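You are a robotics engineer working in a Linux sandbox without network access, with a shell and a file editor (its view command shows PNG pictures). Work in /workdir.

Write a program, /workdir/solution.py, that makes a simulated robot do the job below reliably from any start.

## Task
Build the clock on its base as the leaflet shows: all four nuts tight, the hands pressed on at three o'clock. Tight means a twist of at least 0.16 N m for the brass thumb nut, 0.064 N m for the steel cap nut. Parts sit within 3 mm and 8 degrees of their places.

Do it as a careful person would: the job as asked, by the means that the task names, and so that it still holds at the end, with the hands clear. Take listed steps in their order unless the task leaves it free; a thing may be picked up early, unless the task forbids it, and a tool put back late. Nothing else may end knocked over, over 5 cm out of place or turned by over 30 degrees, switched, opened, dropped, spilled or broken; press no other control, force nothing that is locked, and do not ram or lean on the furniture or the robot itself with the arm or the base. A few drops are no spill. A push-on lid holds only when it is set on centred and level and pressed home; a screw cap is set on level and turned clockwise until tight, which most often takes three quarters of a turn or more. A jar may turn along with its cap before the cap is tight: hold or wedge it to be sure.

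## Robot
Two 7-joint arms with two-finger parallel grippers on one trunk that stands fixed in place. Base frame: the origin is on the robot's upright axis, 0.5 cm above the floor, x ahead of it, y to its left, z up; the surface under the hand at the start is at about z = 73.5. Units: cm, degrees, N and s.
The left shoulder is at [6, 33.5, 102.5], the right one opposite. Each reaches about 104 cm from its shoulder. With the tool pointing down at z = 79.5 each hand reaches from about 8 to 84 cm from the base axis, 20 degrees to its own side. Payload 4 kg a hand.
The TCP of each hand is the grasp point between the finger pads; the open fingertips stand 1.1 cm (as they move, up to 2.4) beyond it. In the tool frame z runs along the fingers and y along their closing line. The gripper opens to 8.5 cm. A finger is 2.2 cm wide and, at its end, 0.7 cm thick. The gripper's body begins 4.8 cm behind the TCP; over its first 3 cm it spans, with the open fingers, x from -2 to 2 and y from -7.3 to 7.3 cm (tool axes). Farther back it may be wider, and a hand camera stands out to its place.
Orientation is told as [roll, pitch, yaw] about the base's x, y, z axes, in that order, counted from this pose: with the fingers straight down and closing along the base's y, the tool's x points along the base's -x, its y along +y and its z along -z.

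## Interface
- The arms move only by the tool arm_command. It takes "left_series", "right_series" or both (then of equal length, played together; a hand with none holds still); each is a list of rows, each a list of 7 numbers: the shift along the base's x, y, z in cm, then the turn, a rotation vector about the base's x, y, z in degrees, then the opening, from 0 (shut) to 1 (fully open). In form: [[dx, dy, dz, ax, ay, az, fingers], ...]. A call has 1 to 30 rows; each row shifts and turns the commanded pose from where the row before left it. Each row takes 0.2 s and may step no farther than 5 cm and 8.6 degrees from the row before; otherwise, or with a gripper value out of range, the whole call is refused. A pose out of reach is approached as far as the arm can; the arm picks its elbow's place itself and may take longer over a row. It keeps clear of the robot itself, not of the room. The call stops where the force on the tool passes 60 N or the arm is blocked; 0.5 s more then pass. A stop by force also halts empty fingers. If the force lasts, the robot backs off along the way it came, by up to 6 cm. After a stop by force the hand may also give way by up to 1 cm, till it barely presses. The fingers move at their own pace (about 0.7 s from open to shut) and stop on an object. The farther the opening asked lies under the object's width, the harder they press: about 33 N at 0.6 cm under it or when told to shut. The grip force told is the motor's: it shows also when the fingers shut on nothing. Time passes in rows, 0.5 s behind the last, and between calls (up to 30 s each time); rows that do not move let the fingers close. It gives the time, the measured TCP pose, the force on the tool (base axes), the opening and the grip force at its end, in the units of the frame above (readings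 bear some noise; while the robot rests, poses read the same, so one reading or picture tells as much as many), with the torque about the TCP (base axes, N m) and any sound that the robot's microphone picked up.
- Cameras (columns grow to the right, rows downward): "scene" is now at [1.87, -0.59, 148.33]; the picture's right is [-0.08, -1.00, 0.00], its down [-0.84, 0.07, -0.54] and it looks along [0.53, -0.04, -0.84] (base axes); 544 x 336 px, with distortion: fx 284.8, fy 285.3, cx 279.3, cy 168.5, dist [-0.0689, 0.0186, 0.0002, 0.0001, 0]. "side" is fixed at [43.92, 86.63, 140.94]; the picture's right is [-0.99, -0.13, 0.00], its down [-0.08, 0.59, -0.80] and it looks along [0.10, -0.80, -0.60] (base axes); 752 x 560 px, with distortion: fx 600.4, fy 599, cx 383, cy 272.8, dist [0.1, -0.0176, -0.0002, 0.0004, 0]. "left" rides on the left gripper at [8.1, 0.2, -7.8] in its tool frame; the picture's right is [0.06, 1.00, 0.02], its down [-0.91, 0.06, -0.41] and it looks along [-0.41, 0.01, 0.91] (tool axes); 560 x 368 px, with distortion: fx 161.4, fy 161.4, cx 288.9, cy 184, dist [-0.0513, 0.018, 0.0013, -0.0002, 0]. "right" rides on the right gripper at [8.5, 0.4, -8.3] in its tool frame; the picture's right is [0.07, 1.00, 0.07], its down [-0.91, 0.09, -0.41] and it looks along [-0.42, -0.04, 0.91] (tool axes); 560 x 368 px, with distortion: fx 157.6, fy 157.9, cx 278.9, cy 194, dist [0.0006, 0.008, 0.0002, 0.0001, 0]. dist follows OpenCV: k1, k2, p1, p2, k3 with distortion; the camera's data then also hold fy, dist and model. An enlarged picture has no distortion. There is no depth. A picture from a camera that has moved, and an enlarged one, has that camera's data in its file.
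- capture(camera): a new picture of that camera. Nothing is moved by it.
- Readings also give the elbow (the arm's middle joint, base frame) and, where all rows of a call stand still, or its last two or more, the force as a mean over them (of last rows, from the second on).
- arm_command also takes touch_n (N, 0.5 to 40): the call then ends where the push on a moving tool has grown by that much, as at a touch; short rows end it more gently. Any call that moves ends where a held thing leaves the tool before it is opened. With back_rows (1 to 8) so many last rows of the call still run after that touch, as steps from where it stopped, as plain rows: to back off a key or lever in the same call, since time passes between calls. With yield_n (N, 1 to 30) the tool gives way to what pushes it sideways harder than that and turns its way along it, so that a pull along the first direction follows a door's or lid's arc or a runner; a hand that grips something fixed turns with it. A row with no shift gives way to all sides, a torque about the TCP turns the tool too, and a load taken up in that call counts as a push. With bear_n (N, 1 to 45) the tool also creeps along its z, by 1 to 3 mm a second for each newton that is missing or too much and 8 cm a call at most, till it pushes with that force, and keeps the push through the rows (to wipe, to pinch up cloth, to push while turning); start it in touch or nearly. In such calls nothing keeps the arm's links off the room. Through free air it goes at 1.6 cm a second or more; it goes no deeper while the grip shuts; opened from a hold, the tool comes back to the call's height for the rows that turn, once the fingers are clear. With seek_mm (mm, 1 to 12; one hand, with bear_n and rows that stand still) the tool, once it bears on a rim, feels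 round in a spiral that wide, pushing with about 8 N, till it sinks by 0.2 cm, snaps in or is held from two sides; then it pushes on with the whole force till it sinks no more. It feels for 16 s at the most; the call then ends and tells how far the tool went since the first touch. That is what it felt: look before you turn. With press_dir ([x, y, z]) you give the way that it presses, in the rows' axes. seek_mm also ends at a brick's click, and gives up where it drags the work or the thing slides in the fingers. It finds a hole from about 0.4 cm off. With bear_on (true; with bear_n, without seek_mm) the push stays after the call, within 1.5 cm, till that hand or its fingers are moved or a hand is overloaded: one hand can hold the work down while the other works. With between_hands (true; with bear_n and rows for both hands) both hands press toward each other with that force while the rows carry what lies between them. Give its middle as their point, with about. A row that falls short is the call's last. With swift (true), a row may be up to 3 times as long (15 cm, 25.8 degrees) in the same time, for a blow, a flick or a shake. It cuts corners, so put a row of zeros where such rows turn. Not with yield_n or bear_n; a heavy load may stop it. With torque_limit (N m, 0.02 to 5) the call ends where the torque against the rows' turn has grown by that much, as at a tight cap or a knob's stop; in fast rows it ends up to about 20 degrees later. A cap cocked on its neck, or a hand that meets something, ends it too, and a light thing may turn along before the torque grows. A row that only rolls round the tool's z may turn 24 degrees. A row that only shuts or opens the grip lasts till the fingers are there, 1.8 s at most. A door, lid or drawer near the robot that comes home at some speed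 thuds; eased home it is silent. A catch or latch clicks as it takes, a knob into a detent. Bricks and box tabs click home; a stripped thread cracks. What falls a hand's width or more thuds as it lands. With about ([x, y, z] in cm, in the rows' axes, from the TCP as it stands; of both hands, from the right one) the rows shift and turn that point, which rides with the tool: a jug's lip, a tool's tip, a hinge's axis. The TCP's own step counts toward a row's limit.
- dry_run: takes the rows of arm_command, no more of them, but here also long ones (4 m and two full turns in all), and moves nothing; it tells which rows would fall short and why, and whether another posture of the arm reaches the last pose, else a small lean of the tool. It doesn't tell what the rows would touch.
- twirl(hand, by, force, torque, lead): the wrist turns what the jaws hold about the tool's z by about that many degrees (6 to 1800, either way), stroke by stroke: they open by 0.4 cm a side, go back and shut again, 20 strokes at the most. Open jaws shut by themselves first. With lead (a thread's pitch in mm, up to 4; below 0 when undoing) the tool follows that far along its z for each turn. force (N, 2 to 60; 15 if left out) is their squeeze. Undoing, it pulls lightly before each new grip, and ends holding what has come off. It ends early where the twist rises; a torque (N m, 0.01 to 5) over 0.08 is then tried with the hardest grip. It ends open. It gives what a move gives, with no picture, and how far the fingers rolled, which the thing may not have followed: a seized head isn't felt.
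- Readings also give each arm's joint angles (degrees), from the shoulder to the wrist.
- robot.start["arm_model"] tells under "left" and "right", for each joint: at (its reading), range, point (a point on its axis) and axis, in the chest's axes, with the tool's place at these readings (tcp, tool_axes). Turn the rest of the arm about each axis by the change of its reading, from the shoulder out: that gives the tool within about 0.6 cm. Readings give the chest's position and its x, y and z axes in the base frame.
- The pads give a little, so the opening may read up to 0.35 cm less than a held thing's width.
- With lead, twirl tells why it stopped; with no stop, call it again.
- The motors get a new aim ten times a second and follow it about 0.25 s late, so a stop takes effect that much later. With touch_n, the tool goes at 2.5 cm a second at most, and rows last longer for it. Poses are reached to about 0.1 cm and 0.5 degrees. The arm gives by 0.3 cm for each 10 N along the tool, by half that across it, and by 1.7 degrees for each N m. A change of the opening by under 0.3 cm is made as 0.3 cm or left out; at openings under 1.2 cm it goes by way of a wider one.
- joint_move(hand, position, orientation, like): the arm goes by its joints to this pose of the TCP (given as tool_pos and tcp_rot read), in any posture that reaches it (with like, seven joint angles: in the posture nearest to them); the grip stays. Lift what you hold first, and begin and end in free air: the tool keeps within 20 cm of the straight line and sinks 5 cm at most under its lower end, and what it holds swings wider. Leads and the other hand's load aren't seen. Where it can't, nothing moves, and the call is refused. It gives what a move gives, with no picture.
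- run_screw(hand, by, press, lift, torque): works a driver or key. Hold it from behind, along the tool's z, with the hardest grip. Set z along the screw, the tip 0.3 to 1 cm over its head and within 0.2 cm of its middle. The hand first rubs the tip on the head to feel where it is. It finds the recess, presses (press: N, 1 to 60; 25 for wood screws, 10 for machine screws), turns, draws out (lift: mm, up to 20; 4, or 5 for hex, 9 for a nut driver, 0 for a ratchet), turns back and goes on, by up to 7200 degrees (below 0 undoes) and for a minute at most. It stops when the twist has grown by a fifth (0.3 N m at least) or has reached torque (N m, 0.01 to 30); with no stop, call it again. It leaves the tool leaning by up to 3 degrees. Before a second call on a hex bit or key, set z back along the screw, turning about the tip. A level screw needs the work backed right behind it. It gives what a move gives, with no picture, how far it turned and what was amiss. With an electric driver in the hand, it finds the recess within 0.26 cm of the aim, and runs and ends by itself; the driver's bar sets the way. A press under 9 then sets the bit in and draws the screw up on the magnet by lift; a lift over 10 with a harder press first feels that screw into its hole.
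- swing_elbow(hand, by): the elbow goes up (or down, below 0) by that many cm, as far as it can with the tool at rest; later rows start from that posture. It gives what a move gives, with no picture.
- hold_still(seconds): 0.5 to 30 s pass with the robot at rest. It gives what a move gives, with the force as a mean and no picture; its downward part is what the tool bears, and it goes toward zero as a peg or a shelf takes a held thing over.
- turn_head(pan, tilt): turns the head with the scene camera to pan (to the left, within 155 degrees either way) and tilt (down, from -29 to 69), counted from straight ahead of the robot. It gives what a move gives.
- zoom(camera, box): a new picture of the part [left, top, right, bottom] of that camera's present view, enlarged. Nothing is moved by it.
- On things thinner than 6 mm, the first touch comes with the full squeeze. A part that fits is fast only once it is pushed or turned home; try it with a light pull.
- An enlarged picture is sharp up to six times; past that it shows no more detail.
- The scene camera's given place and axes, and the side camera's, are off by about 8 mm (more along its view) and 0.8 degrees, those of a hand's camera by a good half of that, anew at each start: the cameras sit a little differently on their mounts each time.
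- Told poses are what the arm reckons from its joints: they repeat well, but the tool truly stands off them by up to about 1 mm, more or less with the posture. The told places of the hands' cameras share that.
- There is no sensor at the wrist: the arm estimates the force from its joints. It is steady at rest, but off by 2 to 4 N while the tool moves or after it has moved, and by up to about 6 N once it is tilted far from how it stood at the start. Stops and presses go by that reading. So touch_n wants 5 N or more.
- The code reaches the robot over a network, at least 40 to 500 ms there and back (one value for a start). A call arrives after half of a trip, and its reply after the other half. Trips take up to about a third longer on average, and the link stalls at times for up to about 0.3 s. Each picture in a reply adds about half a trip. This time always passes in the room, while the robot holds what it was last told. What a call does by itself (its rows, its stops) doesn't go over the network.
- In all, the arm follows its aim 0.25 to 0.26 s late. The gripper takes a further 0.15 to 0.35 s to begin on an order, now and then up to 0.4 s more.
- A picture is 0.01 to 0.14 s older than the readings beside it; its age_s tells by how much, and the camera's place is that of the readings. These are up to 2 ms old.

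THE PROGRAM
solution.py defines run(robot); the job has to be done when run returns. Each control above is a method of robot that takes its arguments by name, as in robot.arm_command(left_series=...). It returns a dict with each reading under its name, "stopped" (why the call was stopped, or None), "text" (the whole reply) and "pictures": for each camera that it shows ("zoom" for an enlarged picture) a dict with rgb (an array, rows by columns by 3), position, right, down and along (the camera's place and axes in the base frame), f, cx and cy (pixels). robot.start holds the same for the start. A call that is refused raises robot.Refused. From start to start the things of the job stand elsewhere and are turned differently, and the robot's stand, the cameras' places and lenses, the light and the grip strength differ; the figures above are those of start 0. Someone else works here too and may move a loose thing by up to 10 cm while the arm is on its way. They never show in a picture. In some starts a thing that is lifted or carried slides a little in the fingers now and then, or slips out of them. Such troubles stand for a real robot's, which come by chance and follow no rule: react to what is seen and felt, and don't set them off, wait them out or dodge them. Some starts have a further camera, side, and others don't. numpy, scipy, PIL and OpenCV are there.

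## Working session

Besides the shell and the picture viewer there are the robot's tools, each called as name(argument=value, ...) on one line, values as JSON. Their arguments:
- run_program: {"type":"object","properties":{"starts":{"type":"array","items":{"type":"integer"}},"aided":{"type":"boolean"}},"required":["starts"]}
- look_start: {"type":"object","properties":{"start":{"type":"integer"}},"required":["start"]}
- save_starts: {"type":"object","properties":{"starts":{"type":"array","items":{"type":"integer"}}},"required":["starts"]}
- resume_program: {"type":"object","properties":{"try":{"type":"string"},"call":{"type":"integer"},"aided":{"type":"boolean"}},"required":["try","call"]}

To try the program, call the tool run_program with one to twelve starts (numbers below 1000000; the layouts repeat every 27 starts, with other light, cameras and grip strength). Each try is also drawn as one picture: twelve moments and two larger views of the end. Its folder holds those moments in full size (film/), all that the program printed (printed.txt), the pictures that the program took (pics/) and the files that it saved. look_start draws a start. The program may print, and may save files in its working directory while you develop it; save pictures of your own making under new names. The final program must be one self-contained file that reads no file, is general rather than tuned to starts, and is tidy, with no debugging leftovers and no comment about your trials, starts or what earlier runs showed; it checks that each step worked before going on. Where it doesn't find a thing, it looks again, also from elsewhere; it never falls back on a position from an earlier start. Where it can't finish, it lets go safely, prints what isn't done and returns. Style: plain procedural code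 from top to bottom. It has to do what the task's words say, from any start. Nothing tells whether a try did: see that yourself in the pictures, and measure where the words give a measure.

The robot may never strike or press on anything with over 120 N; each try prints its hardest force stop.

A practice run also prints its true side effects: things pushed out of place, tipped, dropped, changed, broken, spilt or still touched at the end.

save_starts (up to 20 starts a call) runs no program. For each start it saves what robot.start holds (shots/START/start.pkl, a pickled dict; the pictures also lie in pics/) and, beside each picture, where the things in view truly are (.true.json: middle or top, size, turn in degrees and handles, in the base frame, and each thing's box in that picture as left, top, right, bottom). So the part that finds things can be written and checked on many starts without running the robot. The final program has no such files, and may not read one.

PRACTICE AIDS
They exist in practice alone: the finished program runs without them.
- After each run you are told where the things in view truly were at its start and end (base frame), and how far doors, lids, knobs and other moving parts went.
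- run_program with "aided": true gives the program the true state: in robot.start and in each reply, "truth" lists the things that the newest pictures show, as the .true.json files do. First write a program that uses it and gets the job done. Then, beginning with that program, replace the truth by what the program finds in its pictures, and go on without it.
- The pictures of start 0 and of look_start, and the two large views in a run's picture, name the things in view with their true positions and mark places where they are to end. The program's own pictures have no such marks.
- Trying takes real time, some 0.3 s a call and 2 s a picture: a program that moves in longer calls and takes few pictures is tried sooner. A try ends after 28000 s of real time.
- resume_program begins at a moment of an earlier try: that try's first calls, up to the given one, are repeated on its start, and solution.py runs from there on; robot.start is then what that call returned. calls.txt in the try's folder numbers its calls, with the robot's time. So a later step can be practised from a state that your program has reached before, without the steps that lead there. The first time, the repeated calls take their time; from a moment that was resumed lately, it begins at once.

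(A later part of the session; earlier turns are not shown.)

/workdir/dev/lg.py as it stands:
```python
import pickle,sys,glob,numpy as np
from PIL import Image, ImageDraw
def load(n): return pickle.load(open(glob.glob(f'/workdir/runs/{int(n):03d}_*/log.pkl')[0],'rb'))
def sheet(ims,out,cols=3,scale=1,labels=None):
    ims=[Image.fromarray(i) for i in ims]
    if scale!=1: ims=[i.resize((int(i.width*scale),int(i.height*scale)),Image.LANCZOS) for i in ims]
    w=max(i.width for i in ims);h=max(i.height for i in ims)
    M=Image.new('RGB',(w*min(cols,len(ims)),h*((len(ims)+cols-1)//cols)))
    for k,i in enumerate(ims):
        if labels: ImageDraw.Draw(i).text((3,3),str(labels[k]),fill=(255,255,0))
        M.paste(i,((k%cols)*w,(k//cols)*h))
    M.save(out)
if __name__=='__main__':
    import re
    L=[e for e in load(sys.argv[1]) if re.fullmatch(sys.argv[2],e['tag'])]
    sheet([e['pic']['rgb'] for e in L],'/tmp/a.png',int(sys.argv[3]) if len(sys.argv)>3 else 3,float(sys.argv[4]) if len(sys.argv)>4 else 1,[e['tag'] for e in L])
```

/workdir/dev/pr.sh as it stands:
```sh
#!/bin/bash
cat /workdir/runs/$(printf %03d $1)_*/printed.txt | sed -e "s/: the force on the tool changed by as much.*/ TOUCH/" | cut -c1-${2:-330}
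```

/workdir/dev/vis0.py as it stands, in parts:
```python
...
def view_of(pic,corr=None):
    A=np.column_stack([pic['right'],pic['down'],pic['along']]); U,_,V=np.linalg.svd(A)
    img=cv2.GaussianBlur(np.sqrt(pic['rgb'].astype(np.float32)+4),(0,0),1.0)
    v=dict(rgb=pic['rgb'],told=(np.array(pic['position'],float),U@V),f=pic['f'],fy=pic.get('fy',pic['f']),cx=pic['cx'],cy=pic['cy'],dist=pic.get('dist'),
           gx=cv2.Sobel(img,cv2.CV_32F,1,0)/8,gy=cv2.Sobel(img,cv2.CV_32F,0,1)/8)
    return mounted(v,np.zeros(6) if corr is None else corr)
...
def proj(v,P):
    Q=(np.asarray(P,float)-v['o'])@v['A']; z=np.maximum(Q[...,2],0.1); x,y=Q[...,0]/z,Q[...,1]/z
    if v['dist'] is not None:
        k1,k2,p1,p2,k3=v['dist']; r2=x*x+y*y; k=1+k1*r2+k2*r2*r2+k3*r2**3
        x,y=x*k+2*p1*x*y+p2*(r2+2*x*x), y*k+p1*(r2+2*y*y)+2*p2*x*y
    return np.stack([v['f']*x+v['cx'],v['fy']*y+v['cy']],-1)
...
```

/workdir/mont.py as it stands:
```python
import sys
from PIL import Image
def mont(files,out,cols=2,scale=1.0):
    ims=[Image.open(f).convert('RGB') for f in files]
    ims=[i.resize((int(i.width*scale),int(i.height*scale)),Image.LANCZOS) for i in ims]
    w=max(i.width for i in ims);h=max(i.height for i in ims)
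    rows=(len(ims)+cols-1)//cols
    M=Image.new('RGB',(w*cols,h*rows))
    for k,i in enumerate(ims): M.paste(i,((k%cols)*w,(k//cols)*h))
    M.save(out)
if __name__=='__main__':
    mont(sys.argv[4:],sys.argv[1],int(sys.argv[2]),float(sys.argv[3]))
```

```bash
cd /workdir && ls shots/0 shots/0/pics; cat shots/0/pics/*scene.true.json | python3 -c "
import json,sys
d=json.load(sys.stdin)
print(type(d))
for t in (d if isinstance(d,list) else d.items()): print(t)
"; python3 mont.py /tmp/a.png 3 1 shots/{0,1,2,3,4,5,6,7,8,9,10,11}/pics/*scene.png
```

```text
shots/0:
pics
start.pkl

shots/0/pics:
000_left.json
000_left.png
000_left.true.json
000_right.json
000_right.png
000_right.true.json
000_scene.json
000_scene.png
000_scene.true.json
000_side.json
000_side.png
000_side.true.json
<class 'dict'>
('time_s', 0.0)
('things', [{'name': 'clock base', 'centre': [52.3, -4.9, 79.8], 'size': [29.0, 17.5, 12.6], 'yaw': 92.0, 'tilt': 0, 'foot_top_z': [73.5, 86.1], 'box': [228, 127, 326, 187]}, {'name': 'spring barrel', 'centre': [47.5, 21.1, 74.5], 'size': [7.3, 7.3, 2.0], 'yaw': -146.0, 'tilt': 0, 'foot_top_z': [73.5, 75.5], 'box': [179, 167, 204, 189]}, {'name': 'centre wheel', 'centre': [62.6, 44.2, 75.5], 'size': [5.7, 5.7, 4.0], 'yaw': 162.0, 'tilt': 0, 'foot_top_z': [73.5, 77.5], 'box': [114, 131, 133, 146]}, {'name': 'copper third wheel', 'centre': [74.1, 34.2, 74.9], 'size': [4.9, 4.9, 2.6], 'yaw': 156.0, 'tilt': 4, 'foot_top_z': [73.4, 76.4], 'box': [152, 108, 168, 120]}, {'name': 'steel escape wheel', 'centre': [40.1, 20.3, 74.7], 'size': [3.5, 3.5, 2.4], 'yaw': 160.0, 'tilt': 0, 'foot_top_z': [73.5, 75.9], 'box': [185, 191, 198, 203]}, {'name': 'black anchor', 'centre': [35.0, 13.1, 74.3], 'size': [2.2, 4.7, 1.5], 'yaw': 121.0, 'tilt': 0, 'foot_top_z': [73.5, 75.0], 'box':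 [212, 205, 223, 220]}, {'name': 'brass bridge', 'centre': [37.7, -13.6, 75.0], 'size': [26.2, 2.2, 0.5], 'yaw': 102.0, 'tilt': 0, 'foot_top_z': [74.7, 75.2], 'box': [264, 182, 352, 211]}, {'name': 'clock bell', 'centre': [44.5, 42.0, 74.6], 'size': [4.8, 4.8, 2.1], 'yaw': -99.0, 'tilt': 0, 'foot_top_z': [73.5, 75.6], 'box': [112, 181, 131, 198]}, {'name': 'small hour wheel', 'centre': [28.2, -22.8, 74.3], 'size': [3.3, 3.3, 1.6], 'yaw': -80.0, 'tilt': 0, 'foot_top_z': [73.5, 75.1], 'box': [339, 220, 352, 232]}, {'name': 'dial ring', 'centre': [61.9, -35.7, 74.3], 'size': [15.6, 15.6, 1.5], 'yaw': -105.0, 'tilt': 0, 'foot_top_z': [73.5, 75.0], 'box': [339, 112, 385, 147]}, {'name': 'brass thumb nut', 'centre': [44.5, -23.4, 74.1], 'size': [2.3, 2.3, 1.1], 'yaw': -113.0, 'tilt': 0, 'foot_top_z': [73.5, 74.6], 'box': [333, 171, 340, 179]}, {'name': 'brass thumb nut', 'centre': [51.8, -28.8, 74.1], 'size': [2.3, 2.3, 1.1], 'yaw': -22.0, 'tilt': 0, 'foot_top_z': [73.5, 74.6], 'box': [345, 151, 353, 159]}, {'name': 'brass thumb nut', 'centre': [43.0, -38.5, 74.1], 'size': [2.3, 2.3, 1.1], 'yaw': -46.0, 'tilt': 0, 'foot_top_z': [73.5, 74.6], 'box': [381, 172, 389, 181]}, {'name': 'short hour hand', 'centre': [66.0, -51.1, 74.0], 'size': [5.8, 1.5, 0.9], 'yaw': -35.0, 'tilt': 0, 'foot_top_z': [73.5, 74.4], 'box': [396, 115, 403, 125]}, {'name': 'long minute hand', 'centre': [33.9, -40.2, 74.0], 'size': [1.5, 7.9, 0.9], 'yaw': 64.0, 'tilt': 0, 'foot_top_z': [73.5, 74.4], 'box': [396, 190, 404, 214]}, {'name': 'steel cap nut', 'centre': [42.8, 29.6, 74.2], 'size': [1.8, 1.8, 1.4], 'yaw': 51.0, 'tilt': 0, 'foot_top_z': [73.5, 74.9], 'box': [158, 188, 165, 195]}])
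```

View /tmp/a.png

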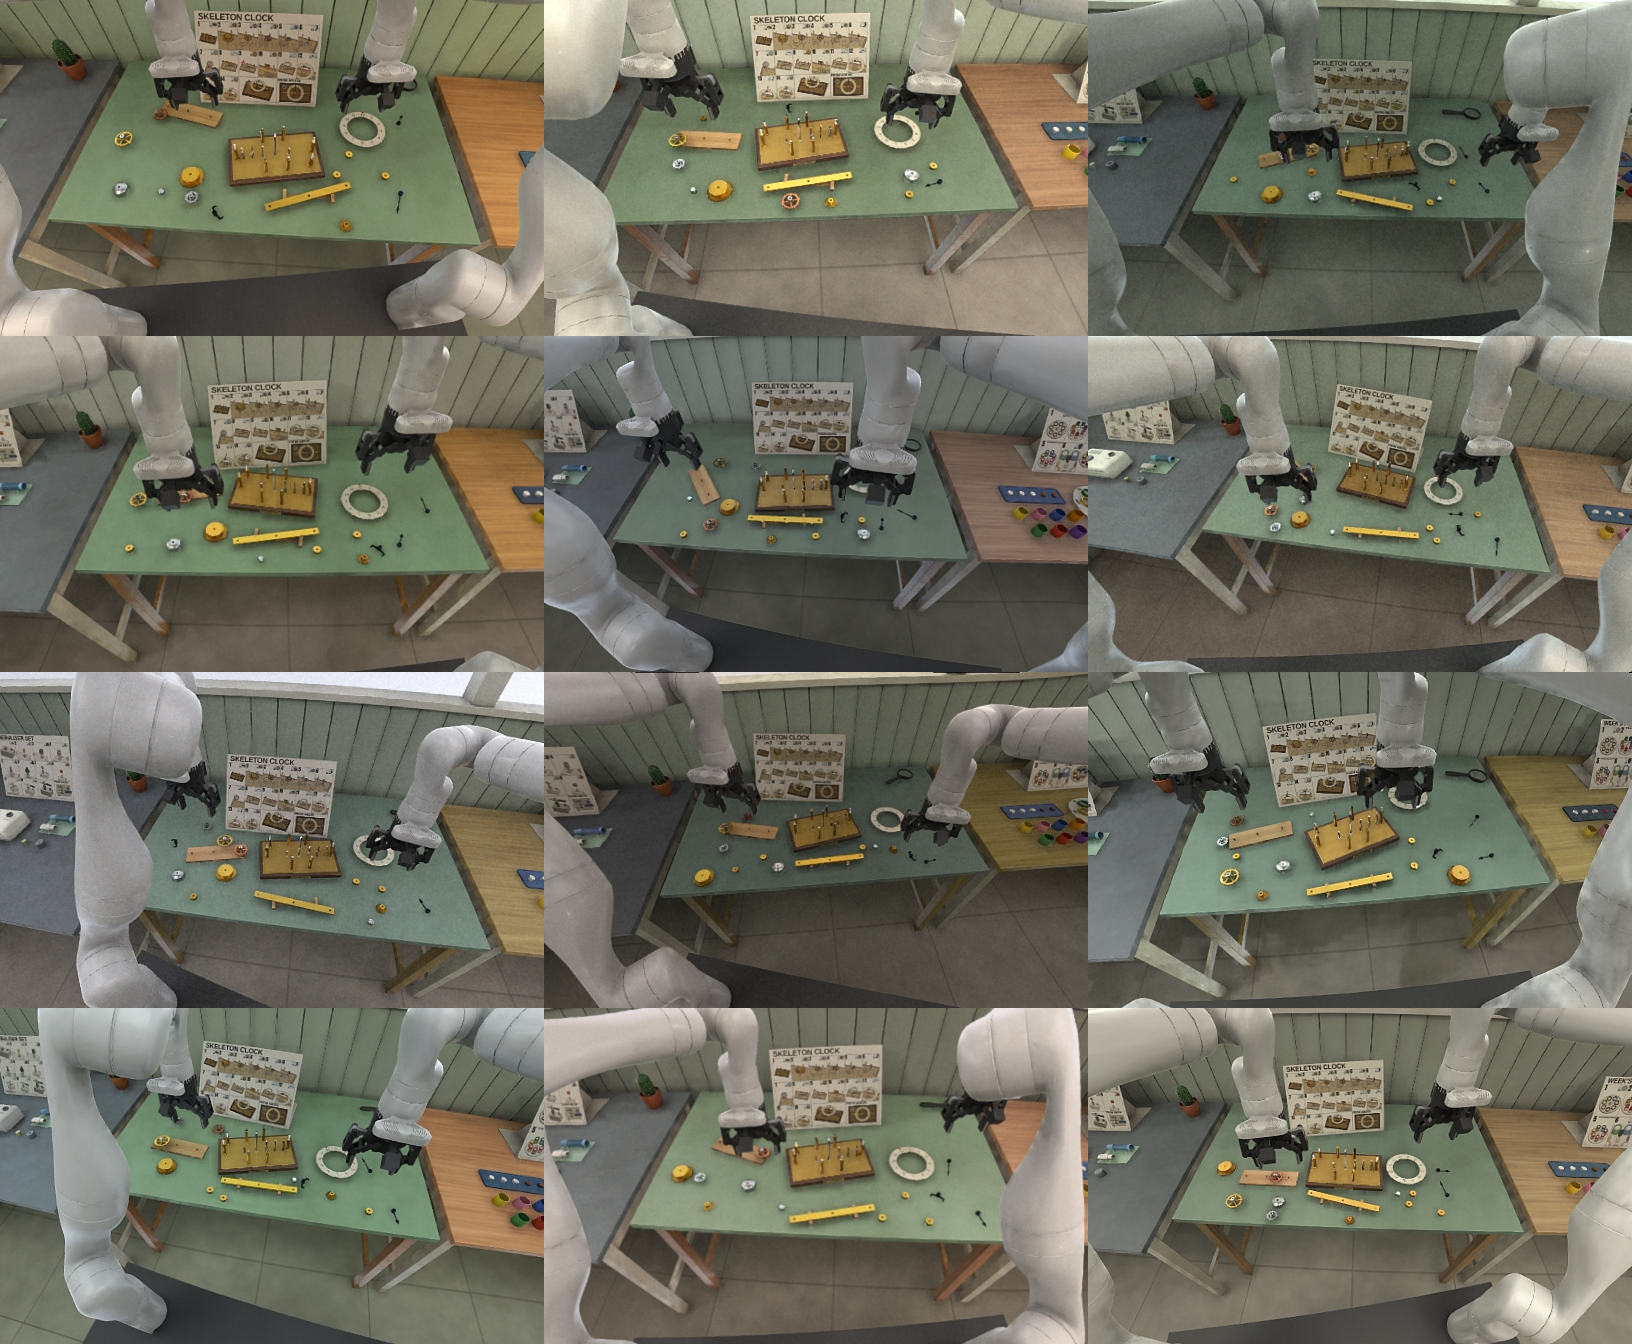

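View /workdir/start0/pics/000_side.png

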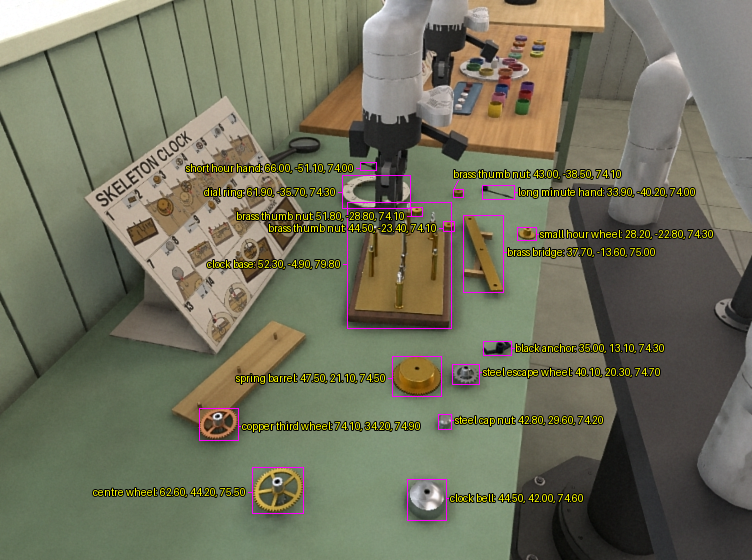

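```bash
cd /workdir && cat > dev/lay.py <<'E'
import json,glob,numpy as np,pickle
def layout(s):
    T={}
    for f in glob.glob(f'/workdir/shots/{s}/pics/*.true.json'):
        for t in json.load(open(f))['things']:
            k=(t['name'],tuple(t['centre'])); T[k]=t
    return list(T.values())
if __name__=='__main__':
    for s in range(14):
        L=layout(s)
        print(s,len(L),' '.join(f"{t['name'].split()[-2][:3]}{t['name'].split()[-1][:2]}({t['centre'][0]:.0f},{t['centre'][1]:.0f}{','+str(int(t['yaw'])) if t['name'].split()[-1] in ('base','anchor','ring','hand','bridge') else ''})" for t in sorted(L,key=lambda t:t['name'])))
E
python3 dev/lay.py; python3 -c "
import pickle
d=pickle.load(open('shots/0/start.pkl','rb'))
print(d['arm_model'])"
```

```text
0 16 blaan(35,13,121) brabr(38,-14,102) thunu(44,-23) thunu(52,-29) thunu(43,-38) cenwh(63,44) cloba(52,-5,92) clobe(44,42) thiwh(74,34) diari(62,-36,-105) minha(34,-40,64) houha(66,-51,-35) houwh(28,-23) sprba(48,21) capnu(43,30) escwh(40,20)
1 16 blaan(85,21,101) brabr(52,9,-73) thunu(76,51) thunu(51,-20) thunu(62,-29) cenwh(62,54) cloba(67,14,-73) clobe(58,-22) thiwh(45,14) diari(76,-18,-68) minha(90,-28,-114) houha(56,-28,113) houwh(46,2) sprba(47,35) capnu(46,43) escwh(54,51)
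2 16 blaan(60,-27,-47) brabr(54,-12,71) thunu(61,-42) thunu(67,39) thunu(52,-31) cenwh(79,10) cloba(74,-15,-86) clobe(58,9) thiwh(90,22) diari(76,-40,-95) minha(77,-52,-85) houha(58,-53,17) houwh(70,10) sprba(60,24) capnu(54,-34) escwh(78,22)
3 16 blaan(49,-34,-52) brabr(55,-4,94) thunu(55,42) thunu(54,-29) thunu(50,-16) cenwh(73,42) cloba(74,-4,-103) clobe(55,28) thiwh(74,26) diari(67,-34,-91) minha(65,-55,-95) houha(52,-42,-31) houwh(46,-29) sprba(59,15) capnu(48,1) escwh(83,34)
4 16 blaan(58,-0,77) brabr(52,20,-83) thunu(48,8) thunu(40,53) thunu(57,-7) cenwh(75,54) cloba(65,19,-78) clobe(51,-8) thiwh(45,45) diari(77,-6,17) minha(63,-23,-25) houha(57,-14,-4) houwh(44,22) sprba(54,42) capnu(55,59) escwh(77,39)
5 16 blaan(54,-38,95) brabr(54,-9,81) thunu(55,-27) thunu(50,-28) thunu(60,-47) cenwh(88,19) cloba(78,-10,-112) clobe(71,19) thiwh(66,32) diari(73,-36,-85) minha(46,-49,67) houha(62,-38,84) houwh(75,37) sprba(62,20) capnu(55,8) escwh(58,28)
6 16 blaan(56,62,-40) brabr(47,10,96) thunu(63,-9) thunu(63,-18) thunu(38,42) cenwh(62,42) cloba(66,13,-68) clobe(43,51) thiwh(61,35) diari(80,-13,-86) minha(79,-28,-154) houha(62,-32,31) houwh(55,-18) sprba(50,36) capnu(49,-15) escwh(69,54)
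7 16 blaan(65,-22,116) brabr(57,10,108) thunu(55,36) thunu(47,44) thunu(66,-2) cenwh(65,56) cloba(73,15,-64) clobe(51,28) thiwh(76,51) diari(84,-13,-39) minha(90,-32,11) houha(64,-29,-64) houwh(68,-15) sprba(42,55) capnu(67,-7) escwh(56,53)
8 16 blaan(57,-31,42) brabr(46,-1,98) thunu(52,-22) thunu(62,-23) thunu(61,37) cenwh(51,36) cloba(66,-2,-68) clobe(55,20) thiwh(77,40) diari(85,-26,11) minha(70,-48,47) houha(54,-47,98) houwh(45,26) sprba(47,-35) capnu(78,12) escwh(68,43)
9 16 blaan(60,2,75) brabr(53,16,97) thunu(45,26) thunu(47,32) thunu(54,-21) cenwh(61,58) cloba(67,21,-69) clobe(49,71) thiwh(76,41) diari(72,-8,-52) minha(74,-20,-63) houha(54,-30,-161) houwh(57,-8) sprba(52,52) capnu(59,5) escwh(76,59)
10 16 blaan(54,-40,-33) brabr(49,-6,-84) thunu(47,-20) thunu(54,-30) thunu(44,-35) cenwh(88,25) cloba(71,-6,-83) clobe(62,22) thiwh(76,18) diari(68,-35,-69) minha(66,-48,68) houha(44,-52,-170) houwh(55,34) sprba(69,46) capnu(52,10) escwh(66,39)
11 16 blaan(92,20,117) brabr(52,-7,65) thunu(51,-33) thunu(47,-30) thunu(42,-40) cenwh(56,32) cloba(66,-10,-103) clobe(55,16) thiwh(66,17) diari(63,-34,7) minha(52,-46,-90) houha(60,-49,-101) houwh(44,-8) sprba(75,38) capnu(52,-27) escwh(49,18)
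12 16 blaan(44,47,-118) brabr(52,12,109) thunu(83,46) thunu(58,-13) thunu(56,-23) cenwh(58,33) cloba(67,9,-79) clobe(48,1) thiwh(72,32) diari(73,-14,-58) minha(87,-31,115) houha(66,-31,-124) houwh(53,46) sprba(47,36) capnu(55,-15) escwh(63,44)
13 16 blaan(51,-11,164) brabr(50,9,82) thunu(71,48) thunu(47,-18) thunu(60,-30) cenwh(55,37) cloba(69,4,-98) clobe(54,-21) thiwh(74,38) diari(73,-26,-172) minha(44,-36,-33) houha(73,-40,-10) houwh(62,45) sprba(63,25) capnu(86,36) escwh(54,27)
{'left': {'at': [-1.32, 33.65, -39.8, 77.95, 21.47, 75.95, 141.08], 'range': [[-175.0, 175.0], [-126.0, 126.0], [-175.0, 175.0], [2.0, 145.0], [-175.0, 175.0], [-117.0, 117.0], [-175.0, 175.0]], 'point': [[6.0, 33.0, -12.84], [5.99, 33.54, 0.0], [17.63, 34.44, 17.51], [28.96, 34.21, 35.25], [44.37, 21.03, 30.42], [52.36, 14.57, 27.85], [52.36, 14.56, 11.1]], 'axis': [[0.0, 0.0, -1.0], [-0.023, 0.9997, 0.0], [0.554, 0.0128, 0.8324], [0.5149, 0.7804, -0.3547], [0.7554, -0.6087, -0.2426], [0.6275, 0.7786, 0.0004], [0.0003, 0.0002, -1.0]], 'slides': [False, False, False, False, False, False, False], 'tcp': [52.36, 14.56, -3.1], 'tool_axes': [[-1.0, -0.0009, -0.0003], [-0.0009, 1.0, 0.0002], [0.0003, 0.0002, -1.0]]}, 'right': {'at': [-34.19, 37.11, -74.02, 92.15, 36.26, 78.62, 135.75], 'range': [[-175.0, 175.0], [-126.0, 126.0], [-175.0, 175.0], [2.0, 145.0], [-175.0, 175.0], [-117.0, 117.0], [-175.0, 175.0]], 'point': [[6.0, -33.0, -12.84], [5.7, -33.44, 0.0], [15.84, -41.11, 16.78], [26.03, -47.82, 33.92], [40.37, -33.14, 30.21], [47.8, -25.88, 28.13], [47.81, -25.85, 11.39]], 'axis': [[0.0, 0.0, 1.0], [0.5619, 0.8272, 0.0], [-0.4991, 0.3391, -0.7975], [-0.4794, 0.6585, 0.5801], [-0.7026, -0.6841, 0.1959], [-0.6976, 0.7165, 0.0002], [-0.0009, -0.0011, 1.0]], 'slides': [False, False, False, False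, False, False, False], 'tcp': [47.82, -25.83, -2.82], 'tool_axes': [[-1.0, 0.0003, -0.0009], [0.0003, 1.0, 0.0011], [0.0009, 0.0011, -1.0]]}}
```

```bash
cd /workdir && python3 - <<'E'
import sys; sys.path.insert(0,'dev')
from lg import *
L=load(6); print([e['tag'] for e in L])
E
python3 dev/lg.py 6 '(?!.*full).*' 5 0.6
```

```text
['leftbase0', 'leftbasez0', 'leftbase1', 'leftbasez1', 'leftbase2', 'leftbasez2', 'leftbase3', 'leftbasez3', 'spring barrel0', 'spring barrelz0', 'spring barrel1', 'spring barrelz1', 'spring barrel2', 'spring barrelz2', 'centre wheel0', 'centre wheelz0', 'centre wheel1', 'centre wheelz1', 'centre wheel2', 'centre wheelz2', 'copper third wheel0', 'copper third wheelz0', 'copper third wheel1', 'copper third wheelz1', 'copper third wheel2', 'copper third wheelz2', 'steel escape wheel0', 'steel escape wheelz0', 'steel escape wheel1', 'steel escape wheelz1', 'steel escape wheel2', 'steel escape wheelz2', 'black anchor0', 'black anchorz0', 'black anchor1', 'black anchorz1', 'black anchor2', 'black anchorz2', 'clock bell0', 'clock bellz0', 'clock bell1', 'clock bellz1', 'clock bell2', 'clock bellz2', 'steel cap nut0', 'steel cap nutz0', 'steel cap nut1', 'steel cap nutz1', 'steel cap nut2', 'steel cap nutz2', 'leftfing8.5', 'leftfingz8.5', 'leftfing5', 'leftfingz5', 'leftfing2.3', 'leftfingz2.3', 'leftfing1.1', 'leftfingz1.1', 'leftfing0', 'leftfingz0', 'rightbase0', 'rightbasez0', 'rightbase1', 'rightbasez1', 'rightbase2', 'rightbasez2', 'rightbase3', 'rightbasez3', 'brass bridge0', 'brass bridgez0', 'brass bridge1', 'brass bridgez1', 'brass bridge2', 'brass bridgez2', 'small hour wheel0', 'small hour wheelz0', 'small hour wheel1', 'small hour wheelz1', 'small hour wheel2', 'small hour wheelz2', 'dial ring0', 'dial ringz0', 'dial ring1', 'dial ringz1',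 'dial ring2', 'dial ringz2', 'brass thumb nut0', 'brass thumb nutz0', 'brass thumb nut1', 'brass thumb nutz1', 'brass thumb nut2', 'brass thumb nutz2', 'brass thumb nut+0', 'brass thumb nut+z0', 'brass thumb nut+1', 'brass thumb nut+z1', 'brass thumb nut+2', 'brass thumb nut+z2', 'brass thumb nut++0', 'brass thumb nut++z0', 'brass thumb nut++1', 'brass thumb nut++z1', 'brass thumb nut++2', 'brass thumb nut++z2', 'short hour hand0', 'short hour handz0', 'short hour hand1', 'short hour handz1', 'short hour hand2', 'short hour handz2', 'long minute hand0', 'long minute handz0', 'long minute hand1', 'long minute handz1', 'long minute hand2', 'long minute handz2', 'rightfing8.5', 'rightfingz8.5', 'rightfing5', 'rightfingz5', 'rightfing2.3', 'rightfingz2.3', 'rightfing1.1', 'rightfingz1.1', 'rightfing0', 'rightfingz0', 'other0_0', 'otherz0_0', 'other0_2.3', 'otherz0_2.3', 'other0_5', 'otherz0_5', 'other0_8.5', 'otherz0_8.5', 'other90_0', 'otherz90_0', 'other90_2.3', 'otherz90_2.3', 'other90_5', 'otherz90_5', 'other90_8.5', 'otherz90_8.5']
```

```bash
cd /workdir && python3 dev/lg.py 6 '(spring|centre|copper|steel|black|clock|brass br|small|dial|brass thumb nutz|short|long).*z?[01]' 6 0.5; python3 dev/lg.py 6 '(?!left|right|other|brass thumb nut\+).*z[01]|rightbasez[01]|rightbase[01]' 5 0.7
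```

```text
(no output)
```

View /tmp/a.png

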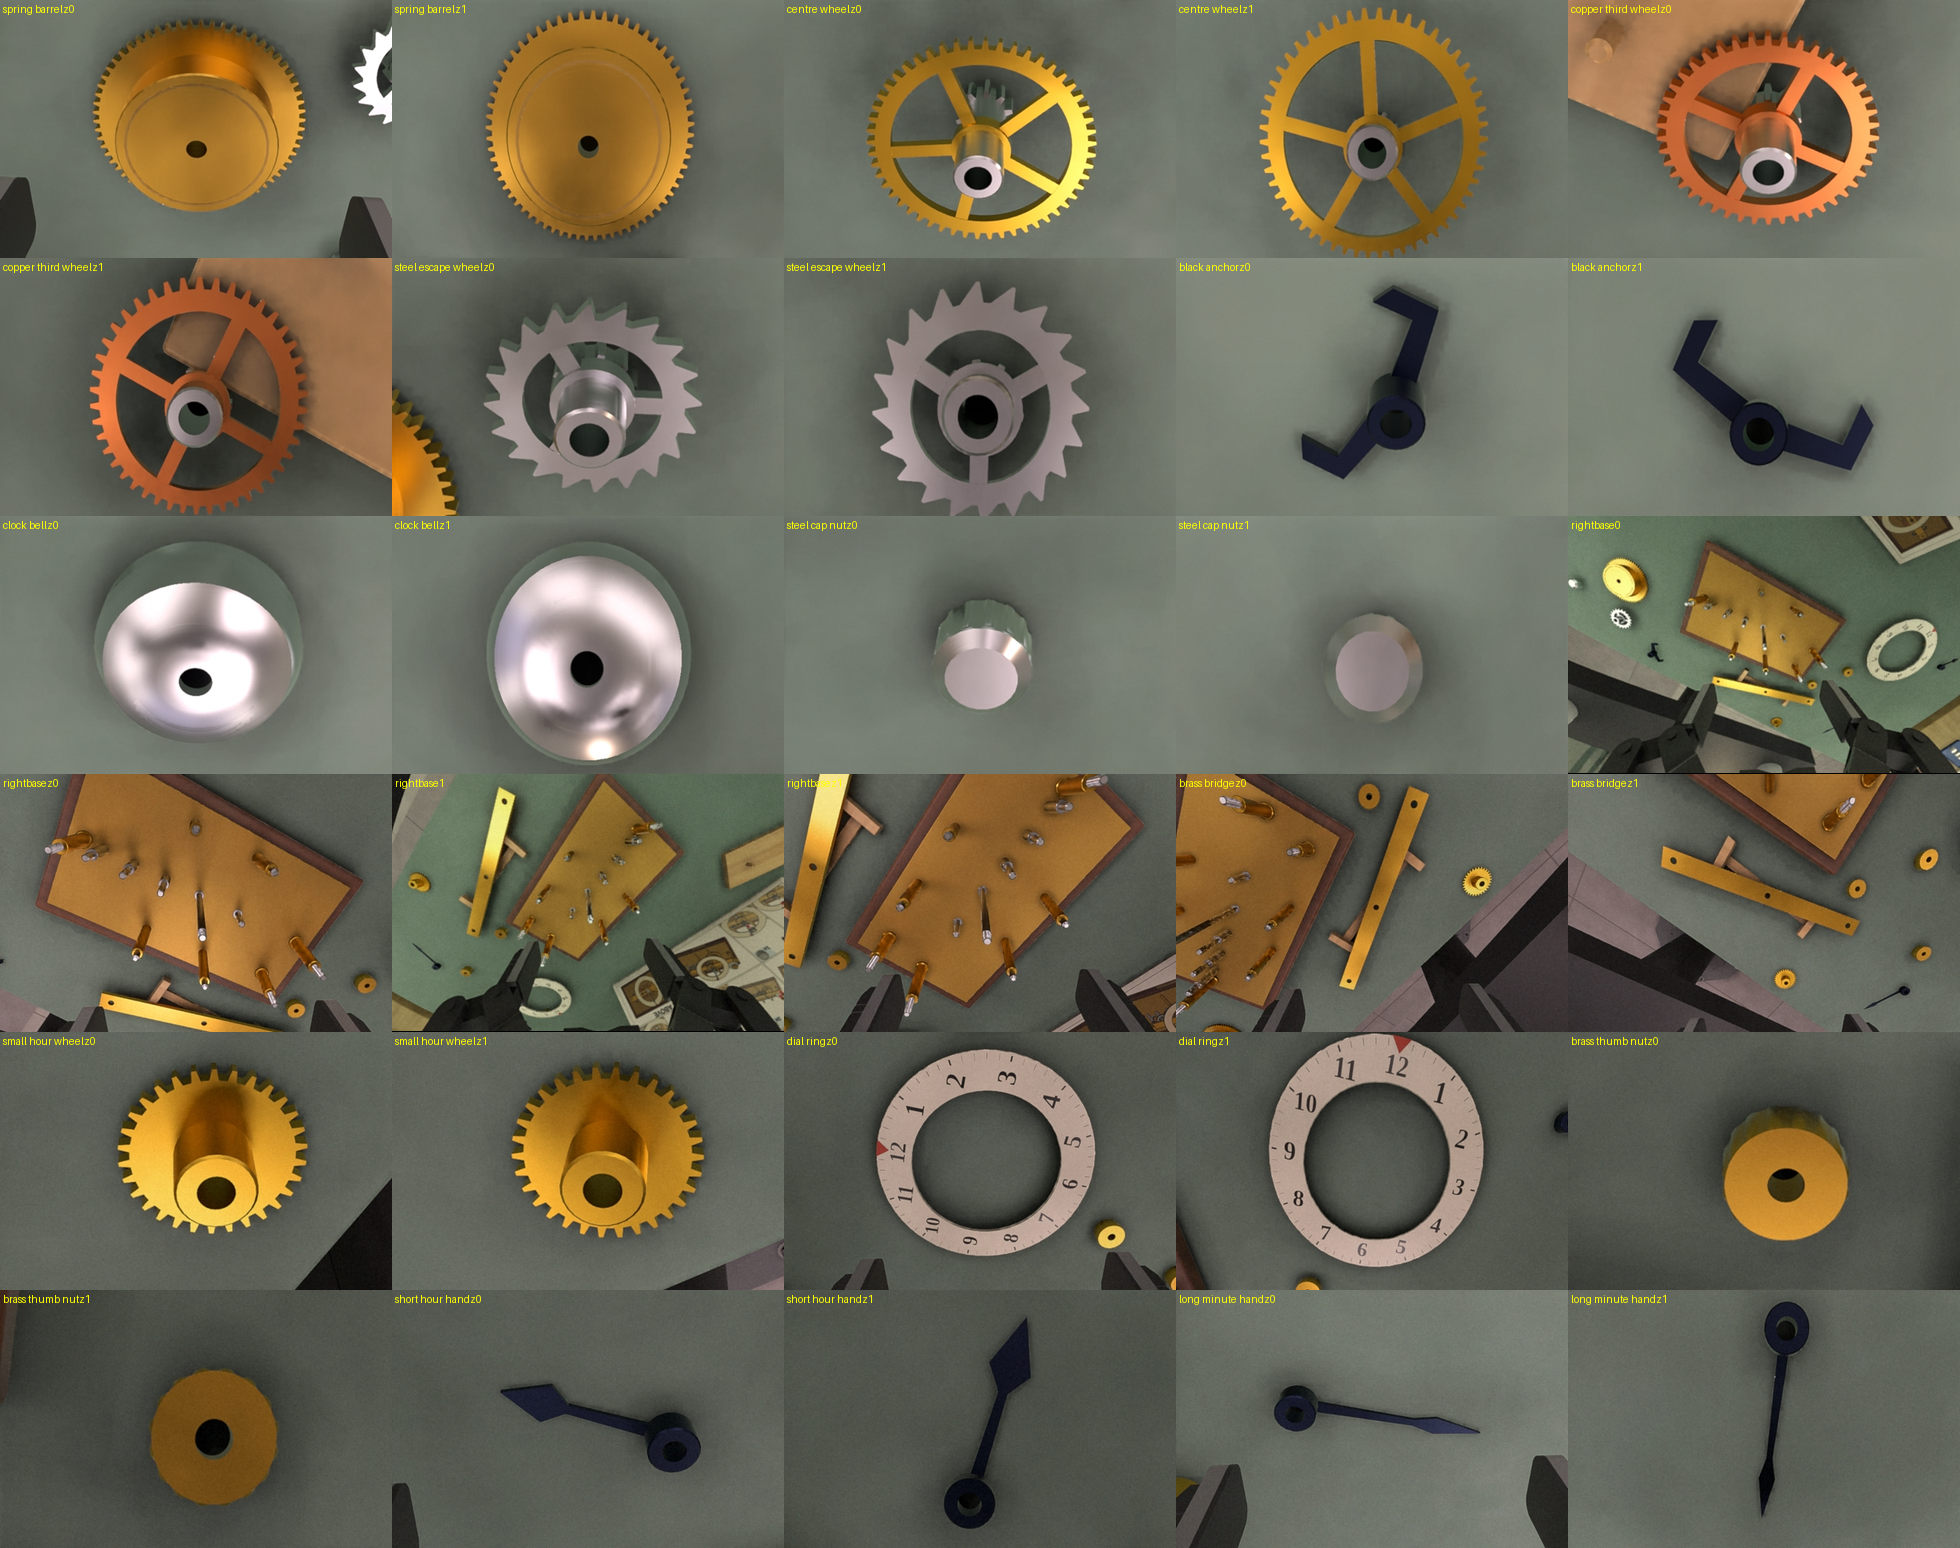

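```bash
cd /workdir && ls runs/006_start27 runs/006_start27/pics | head -30; ls runs/006_start27/pics | wc -l; cat runs/006_start27/pics/*zoom.json | head -c 900; echo; head -12 runs/006_start27/calls.txt | cut -c1-250; df -h /workdir | tail -1; du -sh runs; free -g; python3 -c "import numpy,scipy,cv2,sys;print(numpy.__version__,scipy.__version__,cv2.__version__,sys.version)"; dev/pr.sh 11 | tail -30
```

```text
runs/006_start27:
calls.txt
film
film.png
log.pkl
pics
printed.txt
solution.py

runs/006_start27/pics:
000_left.json
000_left.png
000_right.json
000_right.png
000_scene.json
000_scene.png
000_side.json
000_side.png
006_left.json
006_left.png
007_zoom.json
007_zoom.png
010_left.json
010_left.png
011_zoom.json
011_zoom.png
014_left.json
014_left.png
015_zoom.json
015_zoom.png
292
{"position": [58.93, -8.94, 103.21], "right": [-0.4499, -0.8929, -0.0177], "down": [-0.779, 0.3827, 0.4967], "along": [-0.4367, 0.2372, -0.8678], "f": 400.8, "cx": 282.9, "cy": 268.8, "age_s": 0.101}{"position": [47.02, -10.62, 99.24], "right": [-0.7968, 0.6038, -0.0217], "down": [0.5161, 0.699, 0.495], "along": [0.314, 0.3833, -0.8686], "f": 343.1, "cx": 284.5, "cy": 233.2, "age_s": 0.12}{"position": [55.12, 2.47, 99.26], "right": [0.9567, -0.2906, -0.0162], "down": [-0.2447, -0.8333, 0.4958], "along": [-0.1576, -0.4703, -0.8683], "f": 345.8, "cx": 282.3, "cy": 232.5, "age_s": 0.109}{"position": [48.03, -7.41, 102.5], "right": [-0.4518, -0.8921, -0.0064], "down": [-0.8799, 0.4444, 0.1678], "along": [-0.1469, 0.0815, -0.9858], "f": 365.1, "cx": 347.3, "cy": 291.7, "age_s": 0.095}{"position": [45.01, 13.7, 87.57], "right": [-0.9701, 0.2417, -0.02], "down": [0.2005, 0.8458, 0.4944], "along
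1 7.7 s joint_move
2 16.6 s joint_move
3 20.0 s arm_command
4 20.2 s capture
5 20.6 s zoom
6 24.5 s arm_command
7 24.8 s capture
8 25.2 s zoom
9 31.7 s arm_command
10 31.9 s capture
11 32.3 s zoom
12 36.2 s arm_command
/dev/vda        252G  2.2G   80G   3% /
540M	runs
               total        used        free      shared  buff/cache   available
Mem:               3           0           3           0           0           3
Swap:              0           0           0
2.3.5 1.16.1 4.12.0 3.13.15 (main, Aug  5 2026, 12:25:43) [GCC 15.3.0]
   settle [-0.063 -0.008 -0.044]
   settle [-0.013 -0.048 -0.024]
over [52.21, -5.02, 88.91] [0.0, 0.0, -177.7] F [-1.8, -1.8, -0.9] M [0.04, -0.21, 0.0] op 1.48 32.8
["stopped in row 18 (right hand) TOUCH
down [52.17, -4.97, 86.85] [0.0, 0.0, -177.7] F [-1.2, -0.6, 0.6] M [-0.13, 0.01, 0.17] op 1.48 32.6
foot 10.674 10.55
   TRUE short hour hand [ 1.98  0.07 10.17] 92.0 0 [ 9.77 10.67]
   TRUE long minute hand [-0.21  3.35 11.27] 93.0 0 [10.77 11.77]
['heard: snap', "stopped in row 4 (right hand) TOUCH
down [52.14, -4.98, 86.73] [-0.1, 0.0, -177.7] F [-1.3, -1.2, 0.4] M [-0.07, 0.0, 0.16] op 1.48 32.8
foot 10.554 10.55
   TRUE short hour hand [ 1.98  0.07 10.17] 92.0 0 [ 9.77 10.67]
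   TRUE long minute hand [-0.21  3.35 11.07] 93.0 0 [10.67 11.57]
["stopped in row 4 (right hand) TOUCH
down [52.15, -4.99, 86.73] [-0.1, 0.0, -177.7] F [-1.4, -1.1, 0.2] M [-0.05, 0.04, 0.17] op 1.48 33.2
foot 10.554 10.55
   TRUE short hour hand [ 1.98  0.07 10.17] 92.0 0 [ 9.77 10.67]
   TRUE long minute hand [-0.21  3.35 11.07] 93.0 0 [10.67 11.57]
["stopped in row 4 (right hand) TOUCH
down [52.15, -4.99, 86.73] [-0.2, -0.1, -177.7] F [-1.4, -1.2, 0.7] M [0.02, 0.05, 0.16] op 1.48 33.3
foot 10.554 10.55
   TRUE short hour hand [ 1.98  0.07 10.17] 92.0 0 [ 9.77 10.67]
   TRUE long minute hand [-0.21  3.35 11.07] 93.0 0 [10.67 11.57]
["stopped in row 6 (right hand) TOUCH
pull [52.14, -4.99, 86.72] [-0.2, -0.1, -177.7] F [-3.1, -1.2, -1.4] M [0.01, 0.09, 0.17] op 1.48 32.7
   TRUE short hour hand [ 1.98  0.07 10.17] 92.0 0 [ 9.77 10.67]
   TRUE long minute hand [-0.21  3.35 11.07] 93.0 0 [10.67 11.57]
released [52.23, -5.05, 92.52] [0.4, 0.3, -177.7] F [-0.3, -0.4, 0.4] M [-0.07, 0.1, -0.14] op 2.07 0.0
   TRUE short hour hand [ 1.98  0.07 10.17] 92.0 0 [ 9.77 10.67]
   TRUE long minute hand [-0.21  3.35 11.07] 93.0 0 [10.67 11.57]
```

```bash
mkdir -p /workdir/src && cd /workdir && cat > src/10_motion.py <<'E'
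# ---------------------------------------------------------------- arms

def about_z(deg):
    c, s = np.cos(np.radians(deg)), np.sin(np.radians(deg))
    return np.array([[c, -s, 0], [s, c, 0], [0, 0, 1.0]])


def rodrigues(vector):
    return cv2.Rodrigues(np.asarray(vector, float))[0]


def wrap(deg):
    return (deg + 180) % 360 - 180


def bearing(vector):
    return np.degrees(np.arctan2(vector[1], vector[0]))


def tool_axes(heading, tilt, roll=0.0):
    """Tool axes as columns: the camera's side faces `heading`, and the fingers lean that way by `tilt`."""
    lean = rodrigues([0, -np.radians(tilt), 0]) @ rodrigues([np.radians(roll), 0, 0])
    return about_z(heading) @ lean @ np.diag([1.0, -1, -1])


def azimuth(hand, p):
    return bearing(np.asarray(p)[:2] - SHOULDER[hand][:2])


def tool_angles(hand, p, axes):
    """Heading, tilt and roll, with the heading counted on the side that the wrist can turn through."""
    heading, pitch, roll = Rotation.from_matrix(axes @ np.diag([1.0, -1, -1])).as_euler('ZYX', degrees=True)
    ahead = azimuth(hand, p - WRIST * axes[:, 2])
    return np.array([ahead + wrap(heading - ahead), -pitch, roll])


def posture(hand, p, axes):
    """Elbow-up joint angles for a tool pose, and the wrist's distance from the shoulder."""
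    z = axes[:, 2]
    wrist = p - WRIST * z - SHOULDER[hand]
    span = norm(wrist)
    d = np.clip(span, UPPER_ARM - FOREARM + 0.1, UPPER_ARM + FOREARM - 0.01)
    turn = np.arctan2(wrist[1], wrist[0])
    rise = np.arcsin(wrist[2] / span) + np.arccos((UPPER_ARM ** 2 + d * d - FOREARM ** 2) / (2 * UPPER_ARM * d))
    bend = np.arccos((d * d - UPPER_ARM ** 2 - FOREARM ** 2) / (2 * UPPER_ARM * FOREARM))
    plane = about_z(np.degrees(turn)) @ rodrigues([0, np.pi / 2 - rise + bend, 0])
    m = plane.T @ axes @ np.diag([-1.0, -1, 1])
    side = SIDE[hand]
    joints = [-side * turn, np.pi / 2 - rise, 0, bend, side * np.arctan2(m[1, 2], m[0, 2]),
              np.arccos(np.clip(m[2, 2], -1, 1)), side * np.arctan2(m[2, 1], -m[2, 0])]
    return np.degrees(joints), span


def strain(hand, p, axes):
    """How awkward a tool pose is for the arm; infinite where it is out of reach."""
    q, span = posture(hand, p, axes)
    if not 29 < span < 72.6 or not 14 < q[5] < 112 or abs(q[4]) > 125 or abs(q[6]) > 165 or abs(q[0]) > 120:
        return np.inf
    over = [(span - 69) / 4, (38 - span) / 8, (28 - q[5]) / 12, (abs(q[4]) - 80) / 40, (abs(q[6]) - 100) / 60]
    return sum(max(0.0, x) ** 2 for x in over)


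def tool(job, hand):
    turn = Rotation.from_euler('xyz', job.reading[hand + '_tcp_rot'], degrees=True).as_matrix()
    return np.array(job.reading[hand + '_tool_pos'], float), turn @ TOOL_DOWN


def send(job, hand, steps, **options):
    """Plays rows of shifts and turns at the present opening; tells why they stopped, if they did."""
    rows = [[float(x) for x in step] + [float(job.opening[hand] / WIDEST)] for step in steps]
    for first in range(0, len(rows), 30):
        job.reading = job.robot.arm_command(**{hand + '_series': rows[first:first + 30]}, **options)
        if job.reading['stopped']:
            return job.reading['stopped']
    return None


def move(job, hand, *poses, pace=4.0, **options):
    """Goes straight through tool poses (position, axes); axes of None keep the orientation."""
    p, axes = tool(job, hand)
    steps = []
    for goal, goal_axes in poses:
        start = tool_angles(hand, p, axes)
        change = np.zeros(3) if goal_axes is None else tool_angles(hand, goal, goal_axes) - start
        count = int(np.ceil(max(norm(goal - p) / pace, norm(change) / 7.5, 1)))
        for k in range(1, count + 1):
            turned = tool_axes(*(start + change * k / count))
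            steps.append([*((goal - p) / count), *Rotation.from_matrix(turned @ axes.T).as_rotvec(degrees=True)])
            axes = turned
        p = goal
    return send(job, hand, steps + [STILL], **options)


def joint_move(job, hand, p, axes):
    turn = Rotation.from_matrix(axes @ TOOL_DOWN).as_euler('xyz', degrees=True)
    job.reading = job.robot.joint_move(hand=hand, position=p.tolist(), orientation=turn.tolist(),
                                       like=posture(hand, p, axes)[0].tolist())


def park_pose(hand):
    return SHOULDER[hand] + about_z(72 * SIDE[hand]) @ [44, 0, 4], tool_axes(50 * SIDE[hand], 0)


E
cat > src/00_head.py <<'E'
from types import SimpleNamespace

import cv2
import numpy as np
from numpy.linalg import norm
from scipy.optimize import least_squares
from scipy.spatial.transform import Rotation

UP = np.array([0.0, 0.0, 1.0])
LEVEL = np.eye(3)
STILL = [0.0] * 6
TOOL_DOWN = np.diag([-1.0, 1.0, -1.0])
SIDE = {'left': 1, 'right': -1}
SHOULDER = {hand: np.array([6.0, 33.3 * side, 102.5]) for hand, side in SIDE.items()}
UPPER_ARM, FOREARM, WRIST, WIDEST = 42.07, 31.43, 30.95, 8.5


E
cat > dev/wrap.py <<'E'


# ======== dev wrapper
import pickle as _pk, traceback as _tb, time as _tm
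np.set_printoptions(precision=2, suppress=True, linewidth=200)
class _Logged:
    def __init__(s, robot):
        s.r = robot; s.start = robot.start; s.Refused = robot.Refused; s.log = []; s.n = 0; s.add('start', {}, robot.start)
    def add(s, name, k, r):
        d = dict(r); d['pictures'] = {c: {a: b for a, b in p.items() if a != 'rgb'} for c, p in r.get('pictures', {}).items()}
        s.log.append((name, k, d))
    def __getattr__(s, name):
        def f(**k):
            try: r = getattr(s.r, name)(**k)
            except s.Refused as e:
                print('REFUSED', name, e); s.log.append((name, k, str(e))); raise
            s.n += 1; s.add(name, k, r)
            if name not in ('capture', 'zoom'):
                ex = [l[:110] for l in r['text'].split('\n') if not l.startswith(('left_', 'right_', 'time', 'chest', 'head')) and 'joints allow' not in l]
                if ex: print('      #%d' % s.n, ex)
            return r
        return f
_run = run
def run(robot):
    global LOGGED
    LOGGED = w = _Logged(robot); t = _tm.time(); c = _tm.process_time()
    try: _run(w)
    except Exception: print(_tb.format_exc())
    print('calls', w.n, 'real', round(_tm.time() - t), 'cpu', round(_tm.process_time() - c))
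    _pk.dump(w.log, open('log.pkl', 'wb'))
E
cat > dev/c1.py <<'E'
def run(robot):
    job=SimpleNamespace(robot=robot,reading=robot.start,opening={h:8.5 for h in SIDE})
    for h in SIDE:
        joint_move(job,h,*park_pose(h)); print(posture(h,*park_pose(h))[0],job.reading[h+'_joint angles'],job.reading['time'])
    r=robot.capture(camera='scene'); T=r['truth']; v=view_of(r['pictures']['scene'])
    B=[t for t in T if t['name']=='clock base'][0]; tz=B['foot_top_z'][0]; c=np.r_[B['centre'][:2],tz]
    def zoom(cam,v,P,k):
        H,W=v['rgb'].shape[:2]; u=proj(v,P); w,h=W/k,H/k
        if not(0<u[0]<W and 0<u[1]<H): return
        l=np.clip(u[0]-w/2,0,W-w); t=np.clip(u[1]-h/2,0,H-h)
        robot.zoom(camera=cam,box=[int(round(x)) for x in (l,t,l+w,t+h)])
    for dx in (15,-15):
        for dy in (48,16,-16,-48): zoom('scene',v,c+[dx,dy,0],3)
    for t in T: zoom('scene',v,np.array(t['centre']),3 if max(t['size'])>10 else 6)
    for h in SIDE:
        az=azimuth(h,c)
        for rel,th in ((-100,5),(-45,25),(0,45),(45,25),(100,5)):
            R=tool_axes(az-rel*SIDE[h],th); p=c+UP*(21 if th<30 else 19)-(R@[8.3,0,-8])*[1,1,0]
            while strain(h,p,R)>1.0 and posture(h,p,R)[1]>60: p-=about_z(az)[:,0]
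            while strain(h,p,R)>1.0 and posture(h,p,R)[1]<50: p+=about_z(az)[:,0]
            move(job,h,(p,R)); print(h,rel,th,p-c,tool(job,h)[0]-p,posture(h,p,R)[0].round(),job.reading[h+'_joint angles'],job.reading['time'])
            v=view_of(robot.capture(camera=h)['pictures'][h])
            zoom(h,v,c+UP*4,2)
            for q in ((10,0,8.5),(-11,2.5,9),(0,5.7,9),(0,-5.7,9)): zoom(h,v,c+about_z(B['yaw'])@q,6)
        move(job,h,park_pose(h))
E
cat src/00_head.py src/10_motion.py dev/vis0.py dev/c1.py dev/wrap.py > solution.py
cat > /tmp/t.py <<'E'
exec(open('/workdir/solution.py').read())
import pickle
d=pickle.load(open('/workdir/shots/0/start.pkl','rb'))
ns={}; exec(open('/workdir/dev/lib0.py').read(),ns); ns['G'].model=d['arm_model']; ns['G'].chest=d['chest position']
rng=np.random.default_rng(0)
for i in range(10):
    h=['left','right'][i%2]; p=np.array([rng.uniform(40,70),rng.uniform(-10,50)*SIDE[h],rng.uniform(76,95)]); R=tool_axes(rng.uniform(-120,120),rng.uniform(0,45))
    q,s=posture(h,p,R); a,B,_,_=ns['fk'](h,q); print(h,q.round(),round(s),a-p,np.abs(B-R).max().round(3),strain(h,p,R))
print(np.abs(tool_axes(30,20)-ns['tool_R'](30,20)).max(), tool_angles('left',np.array([50,0,80.]),tool_axes(30,20,3)))
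E
python3 /tmp/t.py
```

```text
left [ 10.  63.   0.  65. -38.  68. 126.] 62 [ 0.01 -0.44 -0.02] 0.0 0.19185315310160178
right [   4.   32.    0.  111. -143.    7.  148.] 42 [ 0.03  0.37 -0.02] 0.0 inf
left [ 23.  68.   0.  22. -33.  89.  89.] 72 [-0.03 -0.43 -0.02] 0.0 0.6092036748549453
right [ -2.  21.   0. 125.  35.  24. -77.] 35 [ 0.    0.41 -0.05] 0.0 0.2358991308398734
left [  62.   37.    0.   92.   32.   59. -117.] 52 [-0.1  -0.36 -0.04] 0.0 0.0767831487972417
right [-38.  26.   0. 100. -36.  56. 104.] 48 [ 0.11  0.38 -0.02] 0.0 0.004101470762389064
left [  32.   52.    0.   82.   32.   49. -107.] 56 [-0.06 -0.41 -0.04] 0.0 0.01420998764394285
right [  7.  28.   0.  96. -19.  60. 107.] 50 [ 0.01  0.43 -0.03] 0.0 0.012012534604228913
left [22. 34.  0. 97. -9. 33. 23.] 50 [-0.03 -0.43 -0.02] 0.0 0.0
right [  37.   82.    0.    2.   29.  122. -127.] 81 [-5.76 -3.91 -0.93] 0.0 inf
1.1102230246251565e-16 [30. 20.  3.]
```

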